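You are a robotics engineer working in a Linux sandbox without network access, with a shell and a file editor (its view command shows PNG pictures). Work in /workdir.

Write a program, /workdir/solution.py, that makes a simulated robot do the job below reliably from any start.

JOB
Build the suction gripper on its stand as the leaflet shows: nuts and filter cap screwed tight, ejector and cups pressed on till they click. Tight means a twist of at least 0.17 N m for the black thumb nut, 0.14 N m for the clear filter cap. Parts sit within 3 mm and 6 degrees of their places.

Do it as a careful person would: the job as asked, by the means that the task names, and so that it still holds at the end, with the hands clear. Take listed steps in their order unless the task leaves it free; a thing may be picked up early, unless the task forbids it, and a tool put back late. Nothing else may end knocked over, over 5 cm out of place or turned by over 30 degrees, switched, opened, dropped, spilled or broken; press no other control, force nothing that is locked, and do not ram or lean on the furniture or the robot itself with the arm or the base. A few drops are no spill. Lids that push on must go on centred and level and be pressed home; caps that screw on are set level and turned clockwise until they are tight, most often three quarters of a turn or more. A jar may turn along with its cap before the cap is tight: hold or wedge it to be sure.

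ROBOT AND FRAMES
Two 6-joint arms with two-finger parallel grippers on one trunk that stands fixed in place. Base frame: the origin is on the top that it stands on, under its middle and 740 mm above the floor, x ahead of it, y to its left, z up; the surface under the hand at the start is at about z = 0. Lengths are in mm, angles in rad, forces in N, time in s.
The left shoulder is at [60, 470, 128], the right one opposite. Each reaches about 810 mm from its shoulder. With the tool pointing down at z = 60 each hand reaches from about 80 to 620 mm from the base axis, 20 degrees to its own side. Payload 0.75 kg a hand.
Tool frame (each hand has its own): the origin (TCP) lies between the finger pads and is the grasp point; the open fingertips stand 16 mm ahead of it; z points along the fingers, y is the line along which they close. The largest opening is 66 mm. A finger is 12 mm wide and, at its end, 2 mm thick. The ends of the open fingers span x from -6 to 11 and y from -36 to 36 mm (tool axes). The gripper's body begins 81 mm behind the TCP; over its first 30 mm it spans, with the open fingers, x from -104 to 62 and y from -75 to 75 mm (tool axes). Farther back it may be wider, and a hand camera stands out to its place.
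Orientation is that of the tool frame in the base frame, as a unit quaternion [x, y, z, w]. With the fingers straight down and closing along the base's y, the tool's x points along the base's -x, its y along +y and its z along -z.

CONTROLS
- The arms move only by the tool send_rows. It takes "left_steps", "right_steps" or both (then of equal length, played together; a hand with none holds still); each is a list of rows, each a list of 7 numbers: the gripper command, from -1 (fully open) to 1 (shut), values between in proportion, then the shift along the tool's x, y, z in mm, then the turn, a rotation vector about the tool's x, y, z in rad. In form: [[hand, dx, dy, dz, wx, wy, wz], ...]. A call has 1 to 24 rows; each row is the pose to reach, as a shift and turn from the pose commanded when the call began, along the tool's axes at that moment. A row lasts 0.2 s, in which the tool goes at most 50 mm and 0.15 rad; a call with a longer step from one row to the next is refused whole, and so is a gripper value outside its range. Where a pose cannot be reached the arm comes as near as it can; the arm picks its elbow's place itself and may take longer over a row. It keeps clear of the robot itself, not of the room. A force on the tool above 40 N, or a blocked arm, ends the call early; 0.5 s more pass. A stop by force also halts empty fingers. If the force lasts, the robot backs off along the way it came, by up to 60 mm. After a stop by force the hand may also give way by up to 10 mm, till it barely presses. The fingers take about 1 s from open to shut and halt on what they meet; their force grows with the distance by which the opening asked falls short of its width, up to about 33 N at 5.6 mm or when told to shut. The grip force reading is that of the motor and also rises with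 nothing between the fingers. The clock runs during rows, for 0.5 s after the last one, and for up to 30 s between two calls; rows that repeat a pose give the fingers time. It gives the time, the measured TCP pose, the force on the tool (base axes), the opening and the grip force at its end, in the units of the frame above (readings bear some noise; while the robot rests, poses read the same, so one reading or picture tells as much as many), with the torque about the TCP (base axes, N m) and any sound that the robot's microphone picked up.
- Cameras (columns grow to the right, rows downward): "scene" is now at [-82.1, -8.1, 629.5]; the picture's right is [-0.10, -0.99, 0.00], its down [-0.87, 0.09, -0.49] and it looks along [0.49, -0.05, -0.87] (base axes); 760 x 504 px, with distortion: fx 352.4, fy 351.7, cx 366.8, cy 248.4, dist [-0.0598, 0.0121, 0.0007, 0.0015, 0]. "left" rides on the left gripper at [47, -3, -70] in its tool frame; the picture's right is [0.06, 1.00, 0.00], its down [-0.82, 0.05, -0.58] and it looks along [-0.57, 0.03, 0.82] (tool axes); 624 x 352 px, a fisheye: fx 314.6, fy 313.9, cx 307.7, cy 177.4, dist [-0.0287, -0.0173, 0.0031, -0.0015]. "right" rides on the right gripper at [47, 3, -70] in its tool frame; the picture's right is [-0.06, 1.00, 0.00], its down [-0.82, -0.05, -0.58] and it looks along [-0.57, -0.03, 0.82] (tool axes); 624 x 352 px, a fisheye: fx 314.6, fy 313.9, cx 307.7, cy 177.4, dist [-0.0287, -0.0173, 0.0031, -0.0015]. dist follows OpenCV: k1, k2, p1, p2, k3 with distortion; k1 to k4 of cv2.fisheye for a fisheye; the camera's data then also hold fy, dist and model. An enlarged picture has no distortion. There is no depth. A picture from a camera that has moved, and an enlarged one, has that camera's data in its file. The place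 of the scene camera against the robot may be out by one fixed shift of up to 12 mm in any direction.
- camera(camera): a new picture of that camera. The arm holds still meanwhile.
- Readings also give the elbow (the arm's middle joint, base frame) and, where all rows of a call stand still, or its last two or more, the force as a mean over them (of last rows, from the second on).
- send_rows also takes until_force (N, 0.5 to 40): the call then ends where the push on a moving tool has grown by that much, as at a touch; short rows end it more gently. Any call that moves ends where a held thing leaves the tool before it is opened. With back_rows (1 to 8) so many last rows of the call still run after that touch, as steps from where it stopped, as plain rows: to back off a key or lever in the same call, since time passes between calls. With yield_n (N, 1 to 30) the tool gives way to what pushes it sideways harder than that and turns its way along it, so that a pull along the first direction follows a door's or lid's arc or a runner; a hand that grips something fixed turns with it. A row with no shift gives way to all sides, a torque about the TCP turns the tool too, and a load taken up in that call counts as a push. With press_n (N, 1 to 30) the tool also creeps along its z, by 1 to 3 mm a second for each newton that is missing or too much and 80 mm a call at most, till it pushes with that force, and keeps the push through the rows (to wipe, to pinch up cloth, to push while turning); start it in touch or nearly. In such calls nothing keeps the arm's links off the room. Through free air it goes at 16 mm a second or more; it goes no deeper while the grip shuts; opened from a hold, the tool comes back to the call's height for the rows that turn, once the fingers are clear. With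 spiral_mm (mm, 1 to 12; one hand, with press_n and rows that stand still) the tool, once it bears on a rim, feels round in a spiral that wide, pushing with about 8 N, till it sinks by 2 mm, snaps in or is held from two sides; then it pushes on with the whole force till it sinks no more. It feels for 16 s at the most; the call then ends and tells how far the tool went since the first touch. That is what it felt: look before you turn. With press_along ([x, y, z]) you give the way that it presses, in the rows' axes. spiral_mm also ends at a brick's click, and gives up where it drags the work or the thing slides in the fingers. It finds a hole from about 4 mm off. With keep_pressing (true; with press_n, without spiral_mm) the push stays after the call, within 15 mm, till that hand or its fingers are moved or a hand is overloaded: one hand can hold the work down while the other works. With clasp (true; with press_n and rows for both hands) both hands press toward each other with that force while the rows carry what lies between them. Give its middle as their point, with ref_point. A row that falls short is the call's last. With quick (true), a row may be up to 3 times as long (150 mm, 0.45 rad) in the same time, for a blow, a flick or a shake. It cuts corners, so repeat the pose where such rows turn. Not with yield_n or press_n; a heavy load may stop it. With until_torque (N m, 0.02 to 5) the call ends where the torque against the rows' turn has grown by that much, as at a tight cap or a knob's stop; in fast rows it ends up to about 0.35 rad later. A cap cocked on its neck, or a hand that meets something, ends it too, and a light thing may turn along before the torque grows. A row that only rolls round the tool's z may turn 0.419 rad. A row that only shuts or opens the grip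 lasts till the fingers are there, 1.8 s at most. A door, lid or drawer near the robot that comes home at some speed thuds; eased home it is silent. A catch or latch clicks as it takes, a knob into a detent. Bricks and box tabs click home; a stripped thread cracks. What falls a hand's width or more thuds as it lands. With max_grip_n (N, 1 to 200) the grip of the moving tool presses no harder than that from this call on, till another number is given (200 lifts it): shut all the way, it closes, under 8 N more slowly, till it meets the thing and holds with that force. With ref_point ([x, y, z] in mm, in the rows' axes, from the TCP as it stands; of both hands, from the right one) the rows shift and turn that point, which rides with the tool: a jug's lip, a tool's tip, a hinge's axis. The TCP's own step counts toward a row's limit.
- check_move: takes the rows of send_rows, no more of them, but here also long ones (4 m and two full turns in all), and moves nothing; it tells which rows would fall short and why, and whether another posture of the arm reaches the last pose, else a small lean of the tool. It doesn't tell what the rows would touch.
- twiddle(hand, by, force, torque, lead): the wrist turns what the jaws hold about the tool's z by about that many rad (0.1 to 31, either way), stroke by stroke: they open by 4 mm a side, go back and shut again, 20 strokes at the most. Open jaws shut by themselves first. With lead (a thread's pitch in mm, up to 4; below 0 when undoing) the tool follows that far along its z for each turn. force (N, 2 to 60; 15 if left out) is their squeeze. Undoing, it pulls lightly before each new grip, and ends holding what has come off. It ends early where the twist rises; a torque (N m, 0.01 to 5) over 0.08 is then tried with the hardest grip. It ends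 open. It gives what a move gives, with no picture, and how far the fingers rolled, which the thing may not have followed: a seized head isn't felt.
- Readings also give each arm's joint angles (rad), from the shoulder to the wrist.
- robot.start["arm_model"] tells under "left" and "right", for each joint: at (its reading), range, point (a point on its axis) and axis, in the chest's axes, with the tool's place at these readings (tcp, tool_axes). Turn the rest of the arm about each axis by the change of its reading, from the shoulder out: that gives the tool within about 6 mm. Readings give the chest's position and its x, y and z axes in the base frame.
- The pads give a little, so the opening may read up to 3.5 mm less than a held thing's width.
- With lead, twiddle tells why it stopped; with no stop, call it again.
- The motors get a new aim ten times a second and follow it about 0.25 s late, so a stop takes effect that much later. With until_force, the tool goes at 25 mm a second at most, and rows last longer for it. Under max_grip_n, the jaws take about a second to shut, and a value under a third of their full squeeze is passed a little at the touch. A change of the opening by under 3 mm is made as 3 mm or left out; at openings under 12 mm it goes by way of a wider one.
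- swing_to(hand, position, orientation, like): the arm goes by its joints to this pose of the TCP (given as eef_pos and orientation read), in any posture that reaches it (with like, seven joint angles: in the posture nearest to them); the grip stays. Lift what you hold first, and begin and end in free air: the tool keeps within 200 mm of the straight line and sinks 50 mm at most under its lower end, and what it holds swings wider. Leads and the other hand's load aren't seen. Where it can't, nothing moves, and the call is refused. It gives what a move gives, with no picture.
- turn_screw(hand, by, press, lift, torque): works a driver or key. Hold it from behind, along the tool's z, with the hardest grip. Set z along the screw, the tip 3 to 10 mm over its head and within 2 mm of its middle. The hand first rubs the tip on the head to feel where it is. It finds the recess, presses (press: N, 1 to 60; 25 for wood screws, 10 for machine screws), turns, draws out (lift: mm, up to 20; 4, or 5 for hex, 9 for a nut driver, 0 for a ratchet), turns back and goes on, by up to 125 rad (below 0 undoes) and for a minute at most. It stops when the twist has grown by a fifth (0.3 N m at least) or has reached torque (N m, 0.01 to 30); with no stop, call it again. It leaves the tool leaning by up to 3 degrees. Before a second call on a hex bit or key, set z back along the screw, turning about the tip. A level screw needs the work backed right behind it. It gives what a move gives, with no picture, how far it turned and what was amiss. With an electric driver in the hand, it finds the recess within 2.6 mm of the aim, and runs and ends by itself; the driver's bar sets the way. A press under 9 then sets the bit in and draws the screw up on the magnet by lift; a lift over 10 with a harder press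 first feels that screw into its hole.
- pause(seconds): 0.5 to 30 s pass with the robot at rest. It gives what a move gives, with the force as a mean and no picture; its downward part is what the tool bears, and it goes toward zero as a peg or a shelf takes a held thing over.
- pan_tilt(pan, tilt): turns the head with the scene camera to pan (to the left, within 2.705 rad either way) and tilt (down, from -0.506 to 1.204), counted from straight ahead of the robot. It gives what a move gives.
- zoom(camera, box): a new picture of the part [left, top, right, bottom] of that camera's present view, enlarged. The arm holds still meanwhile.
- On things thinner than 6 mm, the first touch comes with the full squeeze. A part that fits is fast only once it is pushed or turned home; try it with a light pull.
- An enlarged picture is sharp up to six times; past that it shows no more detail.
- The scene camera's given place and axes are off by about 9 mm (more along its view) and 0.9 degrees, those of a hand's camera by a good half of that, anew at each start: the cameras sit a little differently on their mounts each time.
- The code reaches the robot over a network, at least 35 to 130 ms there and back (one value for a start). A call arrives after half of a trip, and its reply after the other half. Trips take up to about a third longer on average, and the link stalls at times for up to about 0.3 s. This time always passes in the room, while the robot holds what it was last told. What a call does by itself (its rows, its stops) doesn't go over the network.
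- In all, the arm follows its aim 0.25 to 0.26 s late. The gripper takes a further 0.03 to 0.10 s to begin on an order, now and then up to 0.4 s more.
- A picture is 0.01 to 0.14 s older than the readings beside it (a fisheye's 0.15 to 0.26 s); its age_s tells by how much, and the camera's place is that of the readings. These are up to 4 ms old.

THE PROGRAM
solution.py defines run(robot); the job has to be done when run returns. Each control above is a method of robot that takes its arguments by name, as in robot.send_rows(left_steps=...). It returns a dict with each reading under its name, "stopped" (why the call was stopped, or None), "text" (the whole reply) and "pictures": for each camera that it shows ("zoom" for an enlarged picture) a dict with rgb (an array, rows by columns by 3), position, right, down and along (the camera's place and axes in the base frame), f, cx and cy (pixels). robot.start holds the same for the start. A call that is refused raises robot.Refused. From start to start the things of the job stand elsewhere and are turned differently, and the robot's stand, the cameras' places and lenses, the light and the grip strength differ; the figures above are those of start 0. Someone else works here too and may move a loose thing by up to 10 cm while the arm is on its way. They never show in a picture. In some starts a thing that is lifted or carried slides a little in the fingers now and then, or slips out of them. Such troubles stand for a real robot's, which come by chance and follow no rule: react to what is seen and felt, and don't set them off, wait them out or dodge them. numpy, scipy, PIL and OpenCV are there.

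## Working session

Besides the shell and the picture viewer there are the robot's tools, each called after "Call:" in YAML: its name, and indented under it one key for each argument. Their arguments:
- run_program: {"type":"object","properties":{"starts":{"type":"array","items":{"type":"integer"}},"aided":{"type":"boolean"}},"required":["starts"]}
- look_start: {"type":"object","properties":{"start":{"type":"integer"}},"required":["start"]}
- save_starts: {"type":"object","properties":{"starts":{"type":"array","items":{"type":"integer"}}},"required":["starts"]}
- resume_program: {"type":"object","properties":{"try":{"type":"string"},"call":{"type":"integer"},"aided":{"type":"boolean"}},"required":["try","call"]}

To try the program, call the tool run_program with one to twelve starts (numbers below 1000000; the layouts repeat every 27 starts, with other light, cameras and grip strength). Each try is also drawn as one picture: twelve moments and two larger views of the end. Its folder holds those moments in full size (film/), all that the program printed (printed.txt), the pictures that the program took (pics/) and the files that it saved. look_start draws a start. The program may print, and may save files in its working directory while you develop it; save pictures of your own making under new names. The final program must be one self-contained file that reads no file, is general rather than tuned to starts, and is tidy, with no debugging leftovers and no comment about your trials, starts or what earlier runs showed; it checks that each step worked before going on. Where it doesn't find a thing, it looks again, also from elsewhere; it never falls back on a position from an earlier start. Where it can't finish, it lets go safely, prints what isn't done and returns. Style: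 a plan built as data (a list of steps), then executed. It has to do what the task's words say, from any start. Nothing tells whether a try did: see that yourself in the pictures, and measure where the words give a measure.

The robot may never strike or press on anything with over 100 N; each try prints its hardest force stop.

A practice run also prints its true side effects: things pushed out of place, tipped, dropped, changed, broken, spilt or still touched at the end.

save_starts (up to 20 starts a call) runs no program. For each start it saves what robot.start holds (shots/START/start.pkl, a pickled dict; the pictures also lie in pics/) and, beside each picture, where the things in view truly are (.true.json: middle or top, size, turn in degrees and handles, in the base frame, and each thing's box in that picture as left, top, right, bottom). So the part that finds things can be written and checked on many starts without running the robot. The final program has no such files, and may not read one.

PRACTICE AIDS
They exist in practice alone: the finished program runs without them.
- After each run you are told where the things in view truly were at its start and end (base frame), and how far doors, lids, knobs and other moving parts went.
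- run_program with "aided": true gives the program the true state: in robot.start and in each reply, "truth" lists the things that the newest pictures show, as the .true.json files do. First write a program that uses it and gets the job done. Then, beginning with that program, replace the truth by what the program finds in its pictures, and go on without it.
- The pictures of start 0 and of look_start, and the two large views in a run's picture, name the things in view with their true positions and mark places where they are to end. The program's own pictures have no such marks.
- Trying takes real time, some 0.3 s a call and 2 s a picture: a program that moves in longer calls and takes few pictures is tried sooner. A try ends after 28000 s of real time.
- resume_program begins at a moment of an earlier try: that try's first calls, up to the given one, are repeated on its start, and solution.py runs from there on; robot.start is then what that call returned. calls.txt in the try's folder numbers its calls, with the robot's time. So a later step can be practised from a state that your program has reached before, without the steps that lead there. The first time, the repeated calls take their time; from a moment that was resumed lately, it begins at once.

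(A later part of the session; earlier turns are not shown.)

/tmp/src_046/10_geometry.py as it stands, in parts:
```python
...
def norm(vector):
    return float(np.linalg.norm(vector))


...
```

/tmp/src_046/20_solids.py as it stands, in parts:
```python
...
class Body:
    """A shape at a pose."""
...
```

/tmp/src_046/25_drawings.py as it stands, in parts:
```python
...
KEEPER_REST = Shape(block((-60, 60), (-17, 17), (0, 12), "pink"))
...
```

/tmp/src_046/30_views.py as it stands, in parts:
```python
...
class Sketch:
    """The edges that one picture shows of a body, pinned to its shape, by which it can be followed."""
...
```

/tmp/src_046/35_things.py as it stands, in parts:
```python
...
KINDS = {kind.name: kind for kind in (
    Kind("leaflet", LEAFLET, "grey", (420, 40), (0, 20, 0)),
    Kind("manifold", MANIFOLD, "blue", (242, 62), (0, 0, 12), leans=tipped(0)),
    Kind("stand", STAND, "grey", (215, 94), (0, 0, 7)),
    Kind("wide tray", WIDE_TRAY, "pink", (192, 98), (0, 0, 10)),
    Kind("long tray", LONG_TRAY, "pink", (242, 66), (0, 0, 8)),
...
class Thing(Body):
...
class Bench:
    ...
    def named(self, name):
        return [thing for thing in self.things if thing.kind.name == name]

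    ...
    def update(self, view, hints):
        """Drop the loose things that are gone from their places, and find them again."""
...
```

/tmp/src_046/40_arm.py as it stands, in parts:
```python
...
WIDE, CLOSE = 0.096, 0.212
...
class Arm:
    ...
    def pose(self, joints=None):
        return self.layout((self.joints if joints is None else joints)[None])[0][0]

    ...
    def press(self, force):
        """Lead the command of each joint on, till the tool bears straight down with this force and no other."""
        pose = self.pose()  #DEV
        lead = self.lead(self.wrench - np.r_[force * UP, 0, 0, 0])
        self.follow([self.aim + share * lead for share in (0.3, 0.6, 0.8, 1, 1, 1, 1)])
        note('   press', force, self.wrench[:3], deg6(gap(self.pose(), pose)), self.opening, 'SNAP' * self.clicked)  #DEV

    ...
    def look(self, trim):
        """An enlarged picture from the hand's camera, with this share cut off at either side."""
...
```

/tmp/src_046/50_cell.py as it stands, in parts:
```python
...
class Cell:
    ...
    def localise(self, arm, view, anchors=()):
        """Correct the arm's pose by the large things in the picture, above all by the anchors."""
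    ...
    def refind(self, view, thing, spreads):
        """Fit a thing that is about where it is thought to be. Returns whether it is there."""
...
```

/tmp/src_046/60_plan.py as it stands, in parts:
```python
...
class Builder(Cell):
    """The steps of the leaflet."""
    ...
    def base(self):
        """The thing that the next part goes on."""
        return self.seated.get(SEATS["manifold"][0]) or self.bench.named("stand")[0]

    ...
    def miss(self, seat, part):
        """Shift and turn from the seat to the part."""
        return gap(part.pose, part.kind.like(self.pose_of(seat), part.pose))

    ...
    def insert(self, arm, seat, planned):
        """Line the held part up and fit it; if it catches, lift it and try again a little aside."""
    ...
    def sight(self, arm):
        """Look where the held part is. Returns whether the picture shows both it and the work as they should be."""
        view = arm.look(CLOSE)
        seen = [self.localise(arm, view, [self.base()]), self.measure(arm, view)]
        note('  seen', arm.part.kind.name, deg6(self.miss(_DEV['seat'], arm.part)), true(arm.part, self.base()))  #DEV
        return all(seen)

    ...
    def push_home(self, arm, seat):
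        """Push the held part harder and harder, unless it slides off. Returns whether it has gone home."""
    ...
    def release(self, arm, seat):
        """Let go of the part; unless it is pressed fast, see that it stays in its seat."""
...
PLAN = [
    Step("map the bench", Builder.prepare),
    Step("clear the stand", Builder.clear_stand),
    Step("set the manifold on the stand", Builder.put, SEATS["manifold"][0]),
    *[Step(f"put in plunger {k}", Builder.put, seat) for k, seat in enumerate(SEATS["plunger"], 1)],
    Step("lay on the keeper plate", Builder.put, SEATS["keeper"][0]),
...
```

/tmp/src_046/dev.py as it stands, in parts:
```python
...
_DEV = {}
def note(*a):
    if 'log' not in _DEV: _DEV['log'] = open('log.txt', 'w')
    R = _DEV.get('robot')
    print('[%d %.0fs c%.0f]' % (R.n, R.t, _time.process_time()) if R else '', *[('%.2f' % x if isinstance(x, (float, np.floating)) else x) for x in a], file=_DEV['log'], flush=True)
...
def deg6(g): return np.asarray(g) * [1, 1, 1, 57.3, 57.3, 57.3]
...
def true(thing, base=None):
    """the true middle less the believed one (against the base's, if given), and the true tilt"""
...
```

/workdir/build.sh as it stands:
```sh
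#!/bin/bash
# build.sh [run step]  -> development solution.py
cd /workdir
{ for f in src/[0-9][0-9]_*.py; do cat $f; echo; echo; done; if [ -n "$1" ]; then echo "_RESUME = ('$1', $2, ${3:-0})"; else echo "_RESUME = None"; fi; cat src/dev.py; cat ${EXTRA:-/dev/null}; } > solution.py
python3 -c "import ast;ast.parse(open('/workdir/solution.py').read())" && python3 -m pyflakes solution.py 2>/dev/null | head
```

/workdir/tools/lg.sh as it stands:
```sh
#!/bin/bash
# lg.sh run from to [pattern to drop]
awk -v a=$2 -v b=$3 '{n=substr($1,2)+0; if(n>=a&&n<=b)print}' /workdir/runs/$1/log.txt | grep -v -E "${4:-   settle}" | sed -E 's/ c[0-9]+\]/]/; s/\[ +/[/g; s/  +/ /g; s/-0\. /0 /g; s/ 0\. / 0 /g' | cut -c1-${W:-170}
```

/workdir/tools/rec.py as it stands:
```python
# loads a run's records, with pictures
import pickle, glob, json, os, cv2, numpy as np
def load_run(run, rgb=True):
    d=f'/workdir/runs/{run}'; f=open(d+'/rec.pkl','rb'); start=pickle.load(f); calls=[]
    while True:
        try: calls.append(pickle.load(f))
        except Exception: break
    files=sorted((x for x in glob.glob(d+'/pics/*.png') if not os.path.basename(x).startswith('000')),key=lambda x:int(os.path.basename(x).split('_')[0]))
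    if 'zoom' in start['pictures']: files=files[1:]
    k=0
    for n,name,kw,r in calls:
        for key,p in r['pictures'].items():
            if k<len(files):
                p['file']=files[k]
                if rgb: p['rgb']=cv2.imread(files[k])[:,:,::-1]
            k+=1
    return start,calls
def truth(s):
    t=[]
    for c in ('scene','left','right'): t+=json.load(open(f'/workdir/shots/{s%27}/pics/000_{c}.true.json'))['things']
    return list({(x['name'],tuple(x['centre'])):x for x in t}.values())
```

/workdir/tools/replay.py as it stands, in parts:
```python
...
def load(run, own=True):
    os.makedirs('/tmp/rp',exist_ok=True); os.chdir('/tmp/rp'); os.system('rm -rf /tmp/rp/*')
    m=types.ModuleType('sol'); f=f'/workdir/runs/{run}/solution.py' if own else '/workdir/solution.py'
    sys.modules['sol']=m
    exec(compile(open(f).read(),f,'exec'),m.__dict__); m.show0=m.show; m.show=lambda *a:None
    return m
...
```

```bash
cd /workdir && for r in 046_start23 046_start25 046_start21 046_start14; do echo == $r; awk '/STEP 16/{f=1} f' runs/$r/log.txt | grep -E "STEP|seen|line up|press|circle|trial|TROUBLE|plan" | cut -c1-170 | head -70; done
```

```text
== 046_start23
[587 1014s c68] STEP 16 press on cup 1
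[587 1014s c69]  plan right cup 2.70 [ 131. -129.   11.] final w 21 tilts [43, 45]
[599 1045s c70]   line up [-4.4 -2.1 26.  -3.2  0.4  0. ] TRUE+1.2,+0.3,-0.5/t2~3
[603 1052s c70]   line up [ 1.3  1.6 20.3  1.2 -0.2 -0. ] TRUE+0.6,-0.3,-0.8/t1~1
[605 1055s c70]   line up [ 0.4  0.5 13.5 -0.   0.1  0. ] TRUE-0.6,-0.5,+0.0/t0~0
[611 1061s c71]   seen cup [ 1.2  0.5  5.7 -0.  -0.7 -0. ] TRUE-0.2,-0.6,-0.2/t1~0
[613 1064s c71]    press 8 [-0.2 -0.9  6.6] [-0.2 -0.1 -0.1 -0.   0.   0.1] 19.20 
[614 1066s c71]    press 12 [0.9 1.6 8.8] [-0.1 -0.1 -0.4 -0.1  0.  -0. ] 19.20 
[615 1068s c71]    press 16 [ 0.6  0.8 15.8] [-0.1 -0.1 -2.  -0.   0.3  0.2] 19.20 
[616 1070s c71]    press 20 [ 0.5  2.  18.2] [ 0.1  0.3 -4.  -0.2  0.1  0.1] 19.20 SNAP
[617 1072s c71]    press 0 [ 0.8 -0.8 -1.2] [-0.1 -0.3  0.2  0.   0.1 -0.2] 19.20 SNAP
[619 1076s c71] STEP 17 press on cup 2
[619 1076s c71]  plan left cup 3.72 [132. -41.  11.] final w 21 tilts [35, 53]
[631 1104s c72]   line up [-2.1 -0.9 36.   0.2 -0.4 -0. ] TRUE+0.1,-0.1,-1.5/t1~0
[633 1107s c73]   line up [-0.6  0.4 16.4  0.2  0.7 -0. ] TRUE-0.6,-0.3,-0.8/t1~0
[634 1107s c73]   line up [-1.2  1.  15.4  0.3  0.7 -0. ] TRUE-0.1,-0.8,+0.1/t1~0
[637 1112s c73]   line up [ 0.5 -0.4 16.6 -0.5 -0.4  0. ] TRUE+0.5,-0.7,-0.0/t1~0
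[643 1118s c73]   seen cup [-0.3  0.4  6.4 -0.5  0.4  0. ] TRUE+0.1,-0.5,+0.2/t0~0
[645 1121s c73]    press 8 [ 2.  -1.4  8.4] [ 0.  -0.1 -0.6  0.  -0.1 -0. ] 19.50 
[646 1123s c73]    press 12 [-0.7  0.5  9.9] [ 0.2 -0.1 -0.5 -0.1  0.1 -0.3] 19.50 
[647 1125s c73]    press 16 [ 2.9 -0.3 17.1] [-0.2 -0.1 -1.5  0.4  0.2  0.2] 19.50 
[648 1127s c73]    press 20 [-2.4  0.6 17.4] [ 0.  -0.1 -4.5  0.2  0.2 -0. ] 19.50 SNAP
[649 1129s c73]    press 0 [-0.1 -1.3 -1.7] [-0.3  0.9  0.5  0.1  0.1  0.1] 19.50 SNAP
[651 1133s c73] STEP 18 press on cup 3
[651 1133s c76]  plan right cup 6.55 [ 319. -481.   10.] final w 21 tilts [28, 60]
[663 1160s c77]   line up [-0.2 -1.  33.2 -1.5  0.7  0. ] TRUE-0.1,-0.4,-1.7/t2~1
[666 1166s c77]   line up [ 1.   0.  19.   0.2 -0.3 -0. ] TRUE-0.1,+1.0,-0.5/t0~0
[668 1168s c77]   line up [-0.5  0.4 14.1 -0.4  0.1  0. ] TRUE-0.6,+0.5,-0.5/t1~0
[674 1174s c77]   seen cup [ 0.4  0.5  6.2 -0.2 -0.8 -0. ] TRUE-0.3,+0.4,+0.4/t1~0
[676 1177s c77]    press 8 [ 1.2 -0.2  7.8] [-0.3 -0.1 -0.1  0.1 -0.1 -0. ] 19.80 
[677 1179s c78]    press 12 [-0.5  0.   9.8] [-0.   0.1 -1.2 -0.1  0.   0.2] 19.80 
[678 1181s c78]    press 16 [-0.1  1.1 15.5] [ 0.1  0.1 -1.  -0.   0.2  0. ] 19.80 
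[679 1183s c78]    press 20 [ 1.4  1.3 15.7] [-0.1 -0.1 -3.8 -0.1  0.3 -0.1] 19.80 SNAP
[680 1185s c78]    press 0 [ 0.3 -0.6 -0.8] [ 0.2 -0.1  0.1 -0.2 -0.   0.1] 19.80 SNAP
[682 1189s c78] STEP 19 press on cup 4
[682 1189s c80]  plan right cup 14.44 [ 233. -497.   14.] [140. -90.  10.] w 21 tilts [45, 47]
[703 1228s c82]  plan left cup 6.71 [152. -77.  12.] [160. -70.  10.] w 21 tilts [2, 2]
[729 1278s c84]  plan right cup 2.76 [150. -80.  13.] final w 21 tilts [42, 45]
[742 1309s c85]   line up [-0.5  0.1 34.9 -0.3  0.2  0. ] TRUE-0.6,-0.1,-0.4/t0~0
[746 1317s c86]   line up [-0.4 -1.3 21.2 -0.1  0.3  0. ] TRUE-0.7,+0.3,-0.6/t0~0
[748 1320s c86]   line up [ 0.3  0.5 11.9 -0.2  0.4  0. ] TRUE-0.5,-0.6,-1.3/t0~0
[754 1326s c86]   seen cup [ 0.3  0.4  5.1  0.6  0.8 -0. ] TRUE-0.5,-0.2,+0.4/t1~1
[756 1329s c86]    press 8 [-2.2 -2.3  5.3] [ 0.1  0.1 -0.1 -0.1 -0.1 -0.1] 19.20 
[757 1331s c86]    press 12 [ 0.3  2.3 13.2] [-0.   0.1 -0.2 -0.1  0.1  0. ] 19.20 
[758 1333s c86]    press 16 [ 1.1 -0.6 13.6] [-0.1  0.2 -0.3  0.  -0.  -0. ] 19.20 
[759 1335s c86]    press 20 [-2.7 -0.7 17.5] [ 0.1  0.1 -5.1 -0.4  0.3 -0.1] 19.20 SNAP
[760 1337s c86]    press 0 [0.8 0.6 0. ] [-0.3 -0.3  0.2 -0.1  0.1  0.2] 19.20 SNAP
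[762 1341s c86] STEP 20 take the hands clear
== 046_start25
[656 1193s c123] STEP 16 press on cup 1
[656 1193s c124]  plan right cup 2.63 [ 413. -397.   10.] final w 21 tilts [43, 45]
[667 1215s c125]   line up [-1.7  1.1 30.1  0.3  1.1 -0. ] TRUE+0.4,-0.0,-1.5/t1~1
[669 1218s c125]   line up [ 0.3 -0.8 16.4 -0.   0.1  0. ] TRUE-0.4,-0.2,+0.2/t0~0
[671 1220s c126]   line up [-0.2  0.6 16.5  0.2 -0.1 -0. ] TRUE+0.2,+0.4,+0.1/t1~0
[678 1228s c126]   seen cup [ 0.4  0.6  5.4  0.4 -0.7 -0. ] TRUE+0.7,+0.5,+0.1/t1~0
[680 1231s c126]    press 8 [0.6 0.1 8.1] [-0.2 -0.2 -0.  -0.1 -0.1 -0.1] 19.30 
[681 1233s c126]    press 12 [ 0.   1.9 11.3] [ 0.1 -0.  -0.5  0.  -0.   0.1] 19.30 
[682 1235s c126]    press 16 [ 0.1  0.1 14.1] [-0.2 -0.2 -0.8 -0.   0.1  0.1] 19.30 
[683 1237s c126]    press 20 [ 1.1  0.3 19.7] [ 0.4  0.1 -4.2 -0.3  0.3  0. ] 19.30 SNAP
[684 1239s c126]    press 0 [-0.4  1.  -2.3] [-0.1 -0.3  0.  -0.2  0.1  0.1] 19.30 SNAP
[686 1242s c126] STEP 17 press on cup 2
[686 1242s c126]  plan right cup 2.85 [ 329. -337.   24.] final w 21 tilts [43, 45]
[698 1268s c128]   line up [ 0.8 -0.5 31.3 -0.5 -0.   0. ] TRUE+0.2,+0.4,+0.3/t2~0
[701 1273s c128]   line up [-1.5  0.5 21.9 -0.4  0.6  0. ] TRUE+0.4,-0.6,-0.3/t1~0
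[703 1276s c128]   line up [ 0.2 -0.1 14.7 -0.2 -0.6  0. ] TRUE+0.9,-0.9,-1.1/t1~0
[708 1280s c129]   seen cup [ 2.5 -0.8  9.7 -0.  -0.4  0. ] TRUE+0.6,-0.2,-0.1/t0~0
[709 1286s c129]    circle cup 1 -0.09 [1.3 0.4 9.1]
[710 1291s c129]    circle cup 3 -3.65 [1.2 1.4 5.6]
[714 1295s c129]   seen cup [ 0.  -0.4  6.2  0.1  0.1 -0. ] TRUE-0.1,+0.4,-0.7/t2~0
[716 1298s c129]    press 8 [-1.9 -0.2  7.7] [ 0.2 -0.2 -0.1  0.1  0.1 -0. ] 19.30 
[717 1300s c129]    press 12 [ 0.2 -1.1 10. ] [-0.2 -0.1 -0.3  0.  -0.  -0.2] 19.30 
[718 1302s c129]    press 16 [ 0.  -0.3 16.3] [-0.1  0.3 -0.9  0.2 -0.2  0.2] 19.30 
[719 1304s c129]    press 20 [-0.2  0.9 20. ] [ 0.  -0.6 -0.8 -0.1  0.1  0.1] 19.30 
[720 1306s c129]    press 24 [ 1.3  2.5 21.4] [ 0.1 -0.  -3.8 -0.5  0.1 -0.2] 19.30 SNAP
[721 1308s c129]    press 0 [-1.8 -0.9 -3.2] [-0.1  0.3  0.  -0.   0.   0.1] 19.30 SNAP
[723 1312s c129] STEP 18 press on cup 3
[723 1312s c129]  plan right cup 3.05 [ 114. -135.   10.] final w 21 tilts [43, 45]
[734 1336s c131]   line up [-1.4 -0.1 36.8 -0.4  0.7  0. ] TRUE+0.2,+1.0,-1.2/t1~0
[737 1342s c131]   line up [ 1.2  0.8 19.8 -0.2 -0.3  0. ] TRUE-1.2,+0.2,-0.3/t1~0
[739 1344s c131]   line up [ 0.5 -0.  14.1 -0.1  0.1  0. ] TRUE-0.5,+0.0,+0.4/t0~0
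[745 1350s c131]   seen cup [ 0.6  0.2  6.2  0.4 -0.4 -0. ] TRUE-0.5,+0.9,+0.3/t0~0
[747 1353s c131]    press 8 [ 0.4 -0.2  6.2] [-0.1 -0.  -0.3 -0.1 -0.2 -0.1] 19.30 
[748 1355s c131]    press 12 [ 1.6  0.8 11. ] [ 0.2 -0.2 -1.3 -0.   0.  -0.1] 19.30 
[749 1357s c131]    press 16 [-1.2  1.5 15.6] [ 0.   0.2 -4.9 -0.   0.1 -0.2] 19.30 SNAP
[750 1359s c131]    press 0 [ 1.3  0.8 -1.8] [-0.1  0.  -0.1  0.   0.1 -0. ] 19.30 SNAP
[752 1363s c131] STEP 19 press on cup 4
[752 1363s c133]  plan right cup 7.18 [ 268. -435.   10.] [ 123. -130.   10.] w 21 tilts [10, 9]
[772 1396s c134]  plan right cup 2.66 [ 110. -132.   11.] final w 21 tilts [43, 45]
[784 1422s c135]   line up [-0.9  0.2 34.  -0.2 -0.   0. ] TRUE-0.1,+0.7,-0.4/t0~0
[787 1427s c136]   line up [-1.1 -0.4 20.8 -0.1  0.3  0. ] TRUE+0.0,+1.4,-1.2/t0~0
[789 1430s c136]   line up [-0.6  0.5 13.3  0.1 -0.2 -0. ] TRUE+0.7,+1.5,-0.7/t0~0
[795 1436s c136]   seen cup [ 0.4 -0.4  6.8  0.5  0.1 -0. ] TRUE+0.6,+0.5,-0.2/t2~0
[797 1439s c136]    press 8 [0.4 0.7 6.8] [ 0.  -0.4  0.  -0.1  0.3 -0. ] 19.20 
[798 1441s c136]    press 12 [ 1.2  2.3 10.7] [-0.1  0.1 -0.7  0.  -0.  -0. ] 19.20 
[799 1443s c136]    press 16 [-1.5 -1.8 16.5] [ 0.1  0.2 -1.5 -0.1  0.1  0. ] 19.20 
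[800 1445s c136]    press 20 [ 3.   2.3 17. ] [-0.1 -0.1 -4.  -0.4  0.3 -0.1] 19.20 SNAP
[801 1447s c136]    press 0 [-1.9 -0.4 -1.6] [-0.   0.1 -0.   0.1 -0.2 -0.1] 19.20 SNAP
[803 1450s c136] STEP 20 take the hands clear
== 046_start21
[718 1250s c73] STEP 16 press on cup 1
[718 1250s c73]  plan right cup 4.61 [ 377. -410.   10.] final w 21 tilts [28, 60]
[732 1280s c75]   line up [-3.3  0.3 32.1 -0.7  0.5  0. ] TRUE+1.0,-1.5,-2.5/t1~0
[736 1287s c75]   line up [-0.3 -1.2 18.1 -0.2 -0.1  0. ] TRUE+0.1,-1.8,-1.5/t0~0
[738 1290s c75]   line up [ 0.4  0.3 15.1  0.1  0.1 -0. ] TRUE+0.4,-1.3,-0.6/t0~0
[744 1295s c75]   seen cup [ 0.5  1.4  6.7  0.1 -0.5 -0. ] TRUE+0.4,-1.5,-0.1/t0~0
[746 1299s c75]    press 8 [0.3 2.4 9.1] [-0.6 -0.1 -0.8  0.1 -0.4  0.2] 19.80 
[747 1301s c75]    press 12 [ 0.4 -1.4 10.6] [-0.  -0.  -0.4 -0.2 -0.1 -0.1] 19.80 
[748 1303s c75]    press 16 [-0.4  1.3 16.2] [ 0.   0.  -1.4 -0.1  0.1  0.1] 19.80 
[749 1305s c75]    press 20 [ 0.5 -0.8 18.9] [-0.1  0.2 -0.3  0.1  0.1 -0.2] 19.80 
[750 1307s c75]    press 24 [ 0.7  2.4 19.8] [-0.2 -0.1 -4.8 -0.6  0.  -0. ] 19.80 SNAP
[751 1309s c75]    press 0 [ 0.2 -1.5 -0.7] [ 0.4 -0.2  0.4 -0.1 -0.1  0.1] 19.80 SNAP
[753 1312s c75] STEP 17 press on cup 2
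[753 1312s c78]  plan right cup 6.77 [201.  38.  10.] [160.  70.  10.] w 21 tilts [2, 2]
[779 1361s c81]  plan left cup 2.76 [147.  74.  11.] final w 21 tilts [43, 45]
[794 1397s c82]   line up [-0.1  2.8 33.2  1.4 -0.  -0. ] TRUE-0.0,-0.4,-0.5/t1~1
[798 1405s c82]   line up [ 0.9 -0.7 18.1 -0.3  0.2  0. ] TRUE-0.1,-0.3,-1.4/t0~0
[800 1408s c83]   line up [ 0.3  1.  14.6 -0.4 -0.2  0. ] TRUE-0.4,-1.0,-2.0/t0~0
[807 1415s c83]   seen cup [-0.2 -0.4  4.6 -0.6 -1.1  0. ] TRUE-0.7,+0.3,+0.0/t1~1
[809 1418s c83]    press 8 [-1.   1.   8.5] [ 0.3  0.   0.  -0.2 -0.  -0. ] 19.50 
[810 1420s c83]    press 12 [-0.3 -1.5  9.2] [ 0.1  0.1  0.   0.2 -0.   0.1] 19.50 
[811 1422s c83]    press 16 [-0.9  1.4 14.9] [ 0.1 -0.2 -0.2 -0.  -0.1  0.1] 19.50 
[812 1424s c83]    press 20 [-1.2  0.2 17.3] [-0.   0.1 -4.7  0.7  0.4  0.1] 19.50 SNAP
[813 1426s c83]    press 0 [ 0.3 -0.3 -0.4] [-0.2 -0.  -0.   0.1  0.1  0. ] 19.50 SNAP
[815 1430s c83] STEP 18 press on cup 3
[815 1430s c85]  plan right cup 6.54 [ 412. -441.   10.] [160.  70.  10.] w 21 tilts [2, 2]
[819 1444s c86] TROUBLE the cup isn't where it was 
[830 1451s c87] STEP 18 press on cup 3
[830 1451s c89]  plan right cup 6.80 [ 483. -504.   10.] [160.  70.  10.] w 21 tilts [17, 17]
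[850 1490s c90]  plan left cup 2.61 [151.  80.  12.] final w 21 tilts [43, 45]
[863 1523s c92]   line up [ 0.4 -0.5 34.2  0.1  0.2 -0. ] TRUE+0.4,+0.5,-0.7/t0~0
[866 1528s c92]   line up [ 1.   0.5 20.7  0.7  0.  -0. ] TRUE-1.1,-0.4,-1.2/t1~0
[868 1531s c93]   line up [ 0.2 -0.3 13.2  0.1  0.4 -0. ] TRUE-0.4,+0.3,-0.7/t0~0
[874 1537s c93]   seen cup [ 0.2 -0.2  6.7  0.4 -0.9 -0. ] TRUE-0.1,+0.3,-0.1/t1~0
[876 1540s c93]    press 8 [-0.6  1.9  6.2] [ 0.  -0.1  0.  -0.1 -0.   0.1] 19.50 
[877 1542s c93]    press 12 [ 1.8 -2.5 12.4] [ 0.1 -0.1 -1.3 -0.   0.2 -0.2] 19.50 
[878 1544s c93]    press 16 [ 0.1  1.4 13.6] [-0.  -0.  -0.4  0.1  0.  -0. ] 19.50 
[879 1546s c93]    press 20 [ 0.7 -2.1 18.9] [ 0.1  0.2 -0.8  0.2  0.1 -0.1] 19.50 
[880 1548s c93]    press 24 [ 0.6  0.4 22.1] [-0.  -0.5 -3.8  0.   0.1  0.1] 19.50 SNAP
[881 1550s c93]    press 0 [-0.4  0.1 -0.8] [-0.1 -0.1  0.1 -0.1  0.1 -0. ] 19.50 SNAP
[883 1554s c93] STEP 19 press on cup 4
[883 1554s c95]  plan right cup 13.29 [ 417. -365.   10.] [160.  70.  10.] w 27 tilts [15, 2]
[906 1600s c96]  plan left cup 3.68 [152.  81.  11.] final w 21 tilts [43, 45]
[919 1632s c98] TROUBLE the cup slipped out of the fingers 
[930 1640s c99] STEP 19 press on cup 4
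[930 1640s c99]  plan left cup 3.66 [157. 100.  10.] final w 21 tilts [43, 45]
[942 1667s c100]   line up [ 4.3  4.8 38.3  0.1 -0.1 -0. ] TRUE-0.4,+0.3,-0.7/t0~0
[946 1675s c100]   line up [-0.2  0.3 20.3  0.2  0.3 -0. ] TRUE-0.9,-0.2,-0.7/t1~0
[950 1682s c101]   line up [ 0.9 -0.  12.2  0.   0.2 -0. ] TRUE-1.0,+0.1,-0.6/t0~0
[956 1688s c101]   seen cup [ 0.4 -0.   5.2 -0.7  0.6  0. ] TRUE-0.7,-0.1,-0.6/t2~0
[958 1692s c101]    press 8 [-3.1  3.   4.4] [ 0.3 -0.1  0.   0.1  0.   0.1] 19.50 
[959 1694s c101]    press 12 [ 3.1 -1.4 14.5] [ 0.   0.3 -0.7  0.  -0.2  0.2] 19.50 
[960 1696s c101]    press 16 [ 0.8  1.  14.6] [ 0.1  0.  -0.2 -0.  -0.   0. ] 19.50 
[961 1698s c101]    press 20 [-2.8 -1.7 15.5] [ 0.2  0.  -4.   0.6  0.   0.3] 19.50 SNAP
[962 1700s c101]    press 0 [ 3.1 -2.2  1.2] [-0.2  0.  -0.1 -0.1 -0.  -0.1] 19.50 SNAP
[964 1703s c101] STEP 20 take the hands clear
== 046_start14
[639 1016s c73] STEP 16 press on cup 1
[639 1016s c74]  plan left cup 2.73 [ 35. 155.  10.] final w 21 tilts [43, 45]
[650 1042s c75]   line up [-0.1 -0.2 40.9 -0.5 -0.4  0. ] TRUE+0.0,-0.0,-1.3/t1~0
[652 1044s c75]   line up [ 0.2  0.9 17.5 -0.3 -0.5  0. ] TRUE-0.2,-0.0,+0.1/t1~0
[655 1049s c75]   line up [ 0.  -0.3 14.6  0.   0.1 -0. ] TRUE-0.2,-0.8,+0.0/t0~0
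[661 1055s c76]   seen cup [ 0.4  0.4  6.1  4.8 -5.   0. ] TRUE-0.4,-0.4,-0.4/t7~6
[663 1058s c76]   seen cup [ 0.3  0.2 15.1  4.6 -4.5  0. ] TRUE-1.4,-0.2,-0.4/t6~6
[663 1058s c76]   trial lift 9.19 lag 0.15 True
[665 1060s c76]   line up [ 0.2  0.1 20.8  4.7 -4.4  0. ] TRUE-1.3,-0.1,+0.9/t6~6
[669 1067s c76]   line up [-0.  -0.5 17.2 -0.4 -0.2  0. ] TRUE-1.1,-0.7,-0.7/t1~0
[676 1074s c77]   seen cup [ 0.5  0.2  6.   2.1 -3.1  0. ] TRUE-0.9,-0.8,-0.3/t4~3
[678 1077s c77]    press 8 [-0.1  0.7  9.7] [-0.2  0.1 -0.1  0.1  0.  -0. ] 19.30 
[679 1079s c77]    press 12 [-0.7 -1.1 13. ] [ 0.2 -0.1 -1.  -0.1  0.  -0.1] 19.30 
[680 1081s c77]    press 16 [ 0.8  0.9 14.3] [-0.2  0.1 -0.6  0.2  0.   0.1] 19.30 
[681 1083s c77]    press 20 [ 0.8  0.7 18.5] [-0.3 -0.1 -0.8  0.1  0.1 -0.1] 19.30 
[682 1085s c77]    press 24 [ 0.3 -1.  21.8] [ 0.3  0.1 -3.4  0.1  0.   0.1] 19.30 SNAP
[683 1087s c77]    press 0 [ 0.5 -1.4 -2. ] [ 0.1  0.4  0.2  0.  -0.   0.1] 19.30 SNAP
[685 1091s c77] STEP 17 press on cup 2
[685 1091s c77]  plan right cup 4.62 [ 442. -436.   10.] final w 21 tilts [36, 52]
[698 1119s c78]   line up [-1.4 -1.9 23.9 -0.9  1.4 -0. ] TRUE-0.0,-1.3,-1.3/t2~1
[700 1122s c78]   line up [ 0.7  0.4 20.   0.  -0.1  0. ] TRUE-0.8,-1.4,-1.4/t0~0
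[702 1124s c79]   line up [-0.9  0.  14.1 -0.1  0.   0. ] TRUE-0.2,-1.1,+0.5/t0~0
[708 1130s c79]   seen cup [-0.1  1.   6.1  0.6  0.3 -0. ] TRUE-0.0,-0.9,+0.5/t2~0
[710 1133s c79]    press 8 [-3.  -2.2  5.3] [ 0.2  0.1  0.  -0.3  0.1 -0.2] 19.60 
[711 1135s c79]    press 12 [0.7 0.1 9.8] [-0.2 -0.3 -0.5 -0.1 -0.1  0. ] 19.60 
[712 1137s c79]    press 16 [-1.9 -1.3 16.7] [-0.2  0.1 -1.7 -0.3  0.1 -0.2] 19.60 
[713 1139s c79]    press 20 [ 2.8  2.1 17.1] [-0.  -0.4 -4.  -0.3  0.2  0.2] 19.60 SNAP
[714 1141s c79]    press 0 [-0.1  0.   1.7] [ 0.1  0.3  0.   0.  -0.2  0.2] 19.60 SNAP
[716 1144s c79] STEP 18 press on cup 3
[716 1144s c81]  plan right cup 6.75 [ 185. -189.   10.] final w 21 tilts [28, 60]
[727 1167s c82]   line up [-0.   1.3 31.1  0.6  0.4 -0. ] TRUE-1.2,-1.2,+0.5/t1~0
[730 1172s c82]   line up [-0.   0.4 21.1 -0.   0.1 -0. ] TRUE-1.1,-0.5,-0.5/t0~0
[732 1174s c83]   line up [ 0.1 -0.  15.2  0.2  0.  -0. ] TRUE-1.2,+0.0,+0.3/t0~0
[738 1180s c83]   seen cup [ 0.7  0.4  6.4 -0.1 -0.4  0. ] TRUE-0.7,-0.5,+0.2/t0~0
[740 1184s c83]    press 8 [-0.9 -0.2  6.9] [-0.1 -0.  -0.4  0.1 -0.1  0.2] 19.60 
[741 1185s c83]    press 12 [ 2.5  2.6 10.2] [-0.  -0.1 -1.1 -0.1  0.2 -0.1] 19.60 
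[742 1187s c83]    press 16 [-0.2  0.6 14. ] [ 0.2  0.1 -1.1 -0.1 -0.   0.1] 19.60 
[743 1189s c83]    press 20 [ 0.6  2.3 18.6] [ 0.1 -0.3 -3.9 -0.3  0.1  0.2] 19.60 SNAP
[744 1191s c83]    press 0 [ 0.2  0.6 -0.6] [-0.   0.   0.  -0.1  0.  -0. ] 19.60 SNAP
[746 1195s c83] STEP 19 press on cup 4
[746 1195s c85]  plan right cup 11.40 [ 322. -257.   12.] [160.  70.  10.] w 14 tilts [2, 2]
[766 1228s c86]  plan left cup 2.99 [151.  80.  10.] final w 21 tilts [42, 45]
[779 1259s c88]   line up [-1.  -1.6 33.3  1.4  0.2 -0. ] TRUE-0.1,-1.1,+0.3/t2~1
[782 1264s c88]   line up [-0.2 -0.5 21.8  0.   0.7 -0. ] TRUE-0.0,-0.5,-0.2/t0~0
[784 1267s c88]   line up [ 0.7  0.1 15.1 -0.  -0.3  0. ] TRUE-0.7,-1.1,-0.5/t1~0
[790 1273s c89]   seen cup [ 0.3  0.4  6.  -0.6  0.4 -0. ] TRUE-0.5,-0.5,-0.4/t0~0
[792 1276s c89]    press 8 [0.6 1.2 8.2] [-0.   0.1  0.  -0.1 -0.   0. ] 19.30 
[793 1278s c89]    press 12 [-0.1 -1.  12.6] [ 0.3 -0.  -0.9 -0.1  0.1  0.3] 19.30 
[794 1280s c89]    press 16 [ 1.9 -1.6 16. ] [-0.  -0.  -0.4 -0.1 -0.  -0.1] 19.30 
[795 1282s c89]    press 20 [-2.2  1.8 17.5] [-0.  -0.  -0.1 -0.1 -0.1  0.1] 19.30 
[796 1284s c89]    press 24 [ 1.9 -3.1 21.1] [-0.2 -0.1 -4.8  0.4  0.3 -0. ] 19.30 SNAP
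[797 1286s c89]    press 0 [ 1.1 -1.3  2.7] [-0.   0.1  0.2 -0.  -0.1 -0. ] 19.30 SNAP
[799 1290s c89] STEP 20 take the hands clear
```

```bash
cd /workdir && cat exp/drop.py; cat > exp/mid.py <<'E'
# resume in the middle of a step, from the look at _RESUME = (run, step, call)
def _pickles(path):
    f = open(path, 'rb'); L = []
    while True:
        try: L.append(_pickle.load(f))
        except EOFError: return L
def restore(robot):
    name, step, call = _RESUME
    b = Builder(robot); _DEV['builder'] = b; B = b.bench; robot.n = call
    st = [l for l in _pickles('/workdir/runs/%s/looks.pkl' % name) if l['call'] == call][0]
    cp = [s for s in _pickles('/workdir/runs/%s/states.pkl' % name) if s['step'] == step and s['call'] <= call][-1]
    b.head, B.low, B.high = st['head'], st['low'], st['high']
    B.fixtures += [Body(KEEPER_REST, p) for p in st['rests']]
    for n, p, fitted, sc in st['things']:
        t = Thing(KINDS[n], p); t.fitted, t.score = fitted, sc; B.things.append(t)
    seats = [s.seat for s in PLAN if s.seat]; b.done = set(PLAN[:step]); b.begun = {s.seat for s in PLAN[:step + 1] if s.seat}
    for (n, place), k in cp['seated']:
        b.seated[min((s for s in seats if s.part == n), key=lambda s: norm(np.subtract(s.place, place)))] = min(B.named(n), key=lambda t: norm(t.pose[:3, 3] - cp['things'][k][1][:3, 3]))
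    for a, d in zip(b.arms, st['arms']):
        a.__dict__.update(d)
        if isinstance(d.get('sketch'), dict): a.sketch = Sketch.__new__(Sketch); a.sketch.__dict__.update(d['sketch'])
    arm = [a for a in b.arms if a.name == st['arm']][0]
    if st['held'] is not None: arm.part = B.things[st['held']]
    _DEV['seat'] = PLAN[step].seat
    return b, arm, PLAN[step].seat
E
cat > exp/lean_a.py <<'E'
def _run(robot):
    b, arm, seat = restore(robot)
    b.sight(arm)
    for force in range(8, 37, 4):
        arm.press(force); b.sight(arm)
        if arm.clicked: break
    arm.press(0); b.sight(arm)
    print('clicked', arm.clicked)
E
cat exp/mid.py exp/lean_a.py > /tmp/x.py; EXTRA=/tmp/x.py ./build.sh 046_start14 16 661; grep -n "^661\|^ *661" runs/046_start14/calls.txt | cut -c1-200
```

```text
_hit = set(); _insert = Builder.insert
def _i(self, arm, seat, planned):
    if seat not in _hit and KINDS[seat.part].small:
        _hit.add(seat); rng = np.random.default_rng(int(abs(arm.joints.sum()) * 1e6))
        corners = route(self.bench.relief([arm.part]), arm, arm.joints, raised(planned @ inverse(arm.hold), seat.depth + 30))
        for other in self.arms:
            if other is not arm and self.off_park(other) > 60: self.park(other)
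        rows = arm.sweep(corners, 28); k = int(rng.uniform(0, 1) * len(rows))
        if k: arm.follow(rows[:k])
        part, arm.part = arm.part, None; part.lost = True
        note('INJECT drop', seat.part, (arm.pose() @ arm.hold)[:3, 3]); arm.set_opening(arm.opening + 14)
        arm.call("pause", seconds=1.5)
        raise Trouble('injected')
    _insert(self, arm, seat, planned)
Builder.insert = _i
661:661 1055.1 s zoom
```

Call:
resume_program:
  try: "046_start14"
  call: 661
  aided: true

```text
start 14: the program ran to its end; ended at 1069 s after 13 calls; force stops 0; side effects: gr cup0 is still touched; picture: runs/047_start14/film.png
truly, at the start (base frame, mm): blue manifold middle [233.0, 284.0, 23.0], turned -96.0 degrees; keeper plate middle [365.0, 235.0, 16.0], turned -117.0 degrees; white filter middle [402.0, -82.0, 11.0], turned -145.0 degrees; brass plunger middle [295.0, -136.0, 28.0], turned 4.0 degrees; brass plunger middle [75.0, -207.0, 28.0], turned -98.0 degrees; brass plunger middle [109.0, -316.0, 28.0], turned -90.0 degrees; brass plunger middle [258.0, -146.0, 28.0], turned 164.0 degrees; black thumb nut middle [434.0, -191.0, 8.0], turned 95.0 degrees; black thumb nut middle [177.0, 12.0, 8.0], turned -115.0 degrees; clear filter cap middle [157.0, -110.0, 18.0], turned 120.0 degrees; vacuum ejector middle [515.0, -279.0, 9.0], turned -124.0 degrees; red suction cup middle [231.0, 60.0, 14.0], turned -134.0 degrees; red suction cup middle [444.0, -436.0, 10.0], turned -35.0 degrees; red suction cup middle [324.0, -258.0, 10.0], turned -53.0 degrees; red suction cup middle [186.0, -189.0, 10.0], turned 94.0 degrees; fittings holder middle [380.0, -260.0, 7.0], turned -90.0 degrees
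truly, at the end (base frame, mm): blue manifold middle [295.0, 29.0, 51.0], turned -90.0 degrees; keeper plate middle [295.0, 72.0, 55.0], turned -90.0 degrees; white filter middle [295.0, -72.0, 67.0], turned -175.0 degrees; brass plunger middle [311.0, 47.0, 64.0], turned -164.0 degrees; brass plunger middle [279.0, 97.0, 64.0], turned -25.0 degrees; brass plunger middle [279.0, 47.0, 64.0], turned -17.0 degrees; brass plunger middle [311.0, 97.0, 64.0], turned -168.0 degrees; black thumb nut middle [296.0, 133.0, 66.0], turned -58.0 degrees; clear filter cap middle [295.0, -72.0, 66.0], turned 31.0 degrees; vacuum ejector middle [294.0, -29.0, 69.0], turned -90.0 degrees; red suction cup middle [278.0, 97.0, 96.0], turned 104.0 degrees; red suction cup middle [444.0, -436.0, 10.0], turned -35.0 degrees; red suction cup middle [324.0, -258.0, 10.0], turned -53.0 degrees; red suction cup middle [186.0, -189.0, 10.0], turned 94.0 degrees; keeper rest middle [356.0, 237.0, 6.0], turned -118.0 degrees; fittings holder middle [380.0, -260.0, 7.0], turned -90.0 degrees
clicked True
```

```bash
cd /workdir; cat runs/047_start14/log.txt | grep -E "seen|press|TEXT" | cut -c1-200
cat exp/mid.py exp/lean_a.py > /tmp/x.py; EXTRA=/tmp/x.py ./build.sh 038_start64 $(awk '/STEP/{s=$5} {n=substr($1,2)+0; if(n==832){print s; exit}}' runs/038_start64/log.txt) 832; grep "^_RESUME" solution.py; tools/lg.sh 038_start64 800 860 "settle|localise"
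```

```text
[662 0s c1]   seen cup [ 0.4  0.5  6.1  4.9 -4.9  0. ] TRUE-0.4,-0.4,-0.4/t7~6
[663 1058s c1]    press 8 [ 0.  -0.5  9.4] [-0.2 -0.2  0.1 -0.1 -0.1  0.1] 19.30 
[664 1058s c2]   seen cup [ 0.4  0.4  6.1  4.9 -4.9  0. ] TRUE-0.4,-0.4,-0.4/t7~6
[665 1060s c2]    press 12 [ 0.7 -0.7 11.4] [-0.  -0.  -0.2  0.2  0.1 -0.1] 19.30 
[666 1060s c2]   seen cup [ 0.4  0.4  5.9  4.9 -4.9  0. ] TRUE-0.4,-0.3,-0.2/t7~6
[667 1062s c2]    press 16 [ 0.7 -0.3 14.5] [ 0.   0.2 -0.9 -0.   0.  -0.1] 19.30 
[668 1062s c2]   seen cup [ 0.3  0.5  4.9  5.  -4.9  0. ] TRUE-0.3,-0.4,-0.2/t7~6
[669 1065s c2]    press 20 [-0.3 -1.1 19.2] [ 0.  -0.3 -1.4  0.1  0.1 -0.1] 19.30 
[670 1065s c3]   seen cup [ 0.4  0.3  3.8  5.  -4.9  0. ] TRUE-0.4,-0.2,-0.1/t7~6
[671 1067s c3] TEXT send_rows heard: snap
[671 1067s c3]    press 24 [ 0.8  2.4 21.6] [ 0.1 -0.  -3.4  0.2  0.1 -0.2] 19.30 SNAP
[672 1067s c3]   seen cup [ 0.3  0.5  0.6  5.2 -4.7  0. ] TRUE-0.4,-0.3,+0.0/t7~7
[673 1069s c3]    press 0 [ 0.8 -0.2 -1.8] [-0.1  0.6  0.4  0.3  0.1  0. ] 19.30 SNAP
[674 1069s c3]   seen cup [ 0.4  0.6  0.7  4.7 -4.8  0. ] TRUE-0.5,+0.4,-0.0/t7~6
_RESUME = ('038_start64', 19, 832)
[801 1444s] follow cup 1.03 [103.8] 19.60
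[801 1444s] line up [0.6 0.9 17.2 -0.1 -0.1 0 ] TRUE+0.3,+0.0,-0.6/t0~0
[804 1448s] follow cup 1.02 [103.8] 19.60
[804 1448s] line up [0 -0.6 15.1 0.2 0 0 ] TRUE+1.0,-0.3,-0.5/t0~0
[806 1451s] lower 4.50 [0.7 0.5 1.4 0.4 -0.3 -0.2] [-1.3 -1.3 -0.8]
[807 1452s] lower 9.00 [1.9 1.9 -1.7 0.8 -0.6 -0.1] [2.6 2.7 0.4]
[808 1454s] lower 13.50 [1.3 1.4 -7.5 0.5 -0.3 0 ] [2. 3.4 1.8]
[809 1455s] lower 18.00 [1.4 1.1 -8.5 0.9 -0.4 0 ] [3.1 1.8 4.9]
[810 1456s] lower 22.50 [1.4 1.3 -8.7 1.1 -0.4 0 ] [1.8 1.5 5.6]
[812 1457s] follow cup 0.64 [100.4] [-1.4 0.7 0 2.5 4.6 0 ] 19.20
[812 1457s] seen cup [-0.1 0.3 6.7 3.7 4.2 0 ] TRUE+1.0,+0.6,-0.1/t6~5
[814 1460s] follow cup 1.04 [103.8] 19.20
[814 1460s] seen cup [2.6 3.2 27.2 4.5 2.9 0 ] TRUE+0.6,-0.2,-0.6/t6~5
[814 1460s] trial lift 20.50 lag -0.03 True
[815 1460s] follow cup 1.03 [103.8] 19.20
[815 1460s] line up [2.6 3.2 27.3 4.5 2.9 0 ] TRUE+0.6,-0.1,-0.6/t6~5
[819 1467s] follow cup 1.04 [103.8] 19.20
[819 1467s] line up [-0.2 0.4 10.8 -0.3 0.2 0 ] TRUE+1.1,-0.5,-0.2/t1~0
[821 1469s] lower 4.50 [1. 0.5 -1.8 0.1 0 -0.2] [3. 4. -0.2]
[822 1471s] lower 9.00 [0.5 0.3 -3.7 0.5 -0.2 -0.2] [3.3 4.9 3.7]
[823 1472s] lower 13.50 [0.5 0.1 -4.2 0.7 -0.3 -0.2] [2.4 3.7 1.8]
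[824 1473s] lower 18.00 [0.6 0.4 -4.5 1.1 -0.3 -0.1] [3.1 0.9 5.6]
[826 1474s] follow cup 0.85 [100.4] [-0.8 0.4 0 1.3 2.4 -0.2] 19.20
[826 1474s] seen cup [-0.2 0.8 9.9 2.2 1.9 0 ] TRUE+0.7,-0.3,+0.7/t3~2
[827 1480s] circle cup 1 -2.36 [-3.6 -2.5 -1.4]
[829 1482s] lower 4.50 [0.5 0 -1.8 0.4 0.1 -0.3] [3.9 3.6 3.3]
[830 1484s] lower 9.00 [0.5 0 -2.2 0.8 0 -0.4] [2.5 2.6 5.8]
[832 1484s] follow cup 0.47 [87. 87. 87.] [-1.6 1. 0.1 3.3 5.4 0 ] 19.20
[832 1484s] seen cup [-0.1 0.5 6.8 6.1 6.7 0 ] TRUE+0.4,-0.1,-0.1/t9~9
[834 1487s] follow cup 0.93 [93.7] 19.20
[834 1487s] seen cup [0.9 1.1 23.8 6.4 6.1 0 ] TRUE+0.6,+0.4,+0.0/t9~8
[834 1487s] trial lift 16.89 lag -0.04 True
[835 1487s] held cup [69.6] [0 0.1 0 0 0. 0 ] TRUE+1.4,-0.5,-0.0/t9~8
[835 1487s] line up [0.9 2.4 23.8 6.5 6.1 0 ] TRUE+0.6,+0.4,-0.0/t9~8
[839 1494s] follow cup 0.74 [92.7] [0.6 -0.3 -0.1 -1.3 -2.6 0.1] 19.20
[839 1494s] line up [3.4 -1.9 11.2 -1.9 -2.6 0 ] TRUE+1.1,-0.3,-0.6/t3~3
[841 1497s] follow cup 0.98 [98.1] 19.20
[841 1497s] line up [0.1 -0.8 15.5 0.3 0.1 0 ] TRUE+0.8,+0.1,+0.1/t1~0
[843 1500s] lower 4.50 [0.2 0.4 -6. 0.1 0 -0.1] [3.7 5.5 -1. ]
[844 1501s] lower 9.00 [0.6 0.4 -6.9 0.4 -0.2 0.1] [3.6 5.2 1.7]
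[845 1502s] lower 13.50 [0.7 0.4 -6.9 0.8 -0.4 0.1] [3. 3.3 3.7]
[846 1503s] lower 18.00 [0.8 1.1 -6.9 1.2 -0.5 0.1] [1.4 1. 7.2]
[848 1504s] follow cup 0.99 [98.1] 19.20
[848 1504s] seen cup [2.9 -1.1 13.7 1.6 -0.7 0 ] TRUE+1.2,+0.4,-0.1/t2~1
[849 1510s] circle cup 1 -4.54 [2.3 1.8 6.5]
[851 1512s] lower 4.50 [0.1 0.2 0 0.4 -0.1 0.1] [3.7 3.6 3.4]
[852 1514s] lower 9.00 [0.1 0.1 -0.1 0.7 -0.1 0.1] [1.5 3.1 2.3]
[853 1515s] lower 13.50 [0.3 0.5 -0.1 1. -0.1 0.3] [1.3 0.2 6.2]
[855 1516s] follow cup 0.93 [92.7] 19.20
[855 1516s] seen cup [1.3 -4.4 9.4 2.4 -1.1 0 ] TRUE+0.9,-0.1,+0.2/t3~2
[856 1522s] circle cup 1 -1.14 [-0.9 -0.9 0.3]
[857 1527s] circle cup 3 -0.55 [-1.5 -2.4 -0.1]
[858 1533s] circle cup 5 -2.15 [1.4 3.5 0.6]
[860 1535s] lower 4.50 [1.2 1.1 -1.5 0.4 -0.3 -0.3] [-0.3 0.4 0.2]
```

```bash
cd /workdir && cat tools/truth.py; python3 tools/truth.py 046_start14 cup | tail -30; python3 - <<'P'
import sys; sys.path.insert(0,'/workdir/tools')
from rec import load_run
import numpy as np
for run in ('046_start14','046_start15','038_start58','038_start88','038_start65'):
    start,calls=load_run(run,False)
    last={}
    for c in calls:
        for t in c[3].get('truth') or []:
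            if 'cup' in t['name'] and t['centre'][2]>90 and t['centre'][2]<97:
                k=(round(t['centre'][0]/16),round(t['centre'][1]/25)); last.setdefault(k,[]).append((c[0],t['tilt'],round(t['centre'][2],1)))
    print(run)
    for k,v in last.items(): print('  ',k,v[:2],v[-1],len(v))
P
```

```text
# truth.py run name : prints each change of a thing's true pose
import sys; sys.path.insert(0,'/workdir/tools')
from rec import load_run
import numpy as np
s,calls=load_run(sys.argv[1],False); last=None; lo,hi=(int(x) for x in sys.argv[3:5]) if len(sys.argv)>3 else (0,9999); out=[]
for c in calls:
    for t in c[3].get('truth') or []:
        if t['name'].endswith(sys.argv[2]):
            k=np.r_[t['centre'],t['yaw'] if sys.argv[2] in('manifold','plate','ejector','holder','rest') else 0,t['tilt']]
            if last is None or abs(k-last).max()>1.5:
                if lo<=c[0]<=hi: out.append('%d:%s'%(c[0],','.join('%d'%x for x in k)))
                last=k
print(' '.join(out[:60]))
1:231,60,14,0,180 1:444,-436,10,0,88 1:324,-258,10,0,88 1:186,-189,10,0,88 2:231,60,14,0,180 2:444,-436,10,0,88 2:324,-258,10,0,88 2:186,-189,10,0,88 3:231,60,14,0,180 3:444,-436,10,0,88 3:324,-258,10,0,88 3:186,-189,10,0,88 4:231,60,14,0,180 4:444,-436,10,0,88 4:324,-258,10,0,88 4:186,-189,10,0,88 5:231,60,14,0,180 5:444,-436,10,0,88 5:324,-258,10,0,88 5:186,-189,10,0,88 6:231,60,14,0,180 6:444,-436,10,0,88 6:324,-258,10,0,88 6:186,-189,10,0,88 7:231,60,14,0,180 7:444,-436,10,0,88 7:324,-258,10,0,88 7:186,-189,10,0,88 8:231,60,14,0,180 8:444,-436,10,0,88 8:324,-258,10,0,88 8:186,-189,10,0,88 9:231,60,14,0,180 9:444,-436,10,0,88 9:324,-258,10,0,88 9:186,-189,10,0,88 10:231,60,14,0,180 10:444,-436,10,0,88 10:324,-258,10,0,88 10:186,-189,10,0,88 11:231,60,14,0,180 11:444,-436,10,0,88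 11:324,-258,10,0,88 11:186,-189,10,0,88 12:231,60,14,0,180 12:444,-436,10,0,88 12:324,-258,10,0,88 12:186,-189,10,0,88 13:231,60,14,0,180 13:444,-436,10,0,88 13:324,-258,10,0,88 13:186,-189,10,0,88 14:231,60,14,0,180 14:444,-436,10,0,88 14:324,-258,10,0,88 14:186,-189,10,0,88 15:231,60,14,0,180 15:444,-436,10,0,88 15:324,-258,10,0,88 15:186,-189,10,0,88
046_start14
   (17, 4) [(682, 4, 96.0), (683, 4, 96.0)] (802, 2, 96.0) 121
   (19, 4) [(713, 2, 95.0), (714, 2, 95.0)] (802, 1, 95.0) 90
   (17, 2) [(743, 1, 95.0), (744, 1, 95.0)] (802, 0, 95.0) 60
   (19, 2) [(796, 0, 95.0), (797, 0, 95.0)] (802, 0, 95.0) 7
046_start15
   (17, 0) [(622, 2, 95.0), (623, 2, 96.0)] (802, 1, 96.0) 159
   (19, 0) [(674, 1, 95.0), (675, 1, 95.0)] (802, 0, 95.0) 129
   (17, -2) [(727, 4, 96.0), (728, 4, 96.0)] (802, 2, 96.0) 76
   (18, 0) [(775, 1, 96.0), (776, 1, 96.0)] (796, 1, 96.0) 22
   (20, -2) [(796, 3, 96.0), (797, 3, 96.0)] (797, 3, 96.0) 2
   (19, -2) [(798, 3, 96.0), (799, 3, 96.0)] (802, 3, 96.0) 5
038_start58
   (11, 4) [(598, 0, 95.0), (599, 0, 95.0)] (721, 0, 95.0) 124
   (13, 4) [(632, 4, 96.0), (633, 3, 96.0)] (721, 2, 96.0) 90
   (11, 2) [(664, 3, 96.0), (665, 3, 96.0)] (721, 2, 96.0) 58
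   (13, 2) [(715, 1, 95.0), (716, 0, 95.0)] (721, 1, 95.0) 7
038_start88
   (17, 4) [(615, 3, 96.0), (616, 3, 96.0)] (764, 1, 96.0) 150
   (19, 4) [(651, 4, 96.0), (652, 4, 96.0)] (764, 2, 96.0) 114
   (17, 2) [(704, 1, 95.0), (705, 0, 95.0)] (764, 0, 95.0) 61
   (19, 2) [(758, 0, 95.0), (759, 0, 95.0)] (764, 0, 95.0) 7
038_start65
   (17, 4) [(654, 1, 95.0), (655, 1, 95.0)] (818, 0, 95.0) 165
   (19, 4) [(704, 1, 95.0), (705, 1, 95.0)] (818, 0, 95.0) 115
   (17, 2) [(759, 3, 96.0), (760, 3, 96.0)] (818, 3, 96.0) 60
   (19, 2) [(812, 1, 95.0), (813, 1, 95.0)] (818, 1, 95.0) 7
```

```bash
cd /workdir && cat > exp/lean_a.py <<'E'
def _run(robot):
    b, arm, seat = restore(robot)
    b.sight(arm); part = arm.part
    print('home', b.push_home(arm, seat))
    b.sight(arm); b.release(arm, seat)
    view = arm.look(CLOSE); b.localise(arm, view, [b.base()]); b.refind(view, part, [(1, 1, 2, 3, 3, 3)])
    note('after', deg6(b.miss(seat, part)), true(part, b.base()))
E
cat exp/mid.py exp/lean_a.py > /tmp/x.py; EXTRA=/tmp/x.py ./build.sh 046_start14 16 661
```

```text
(no output)
```

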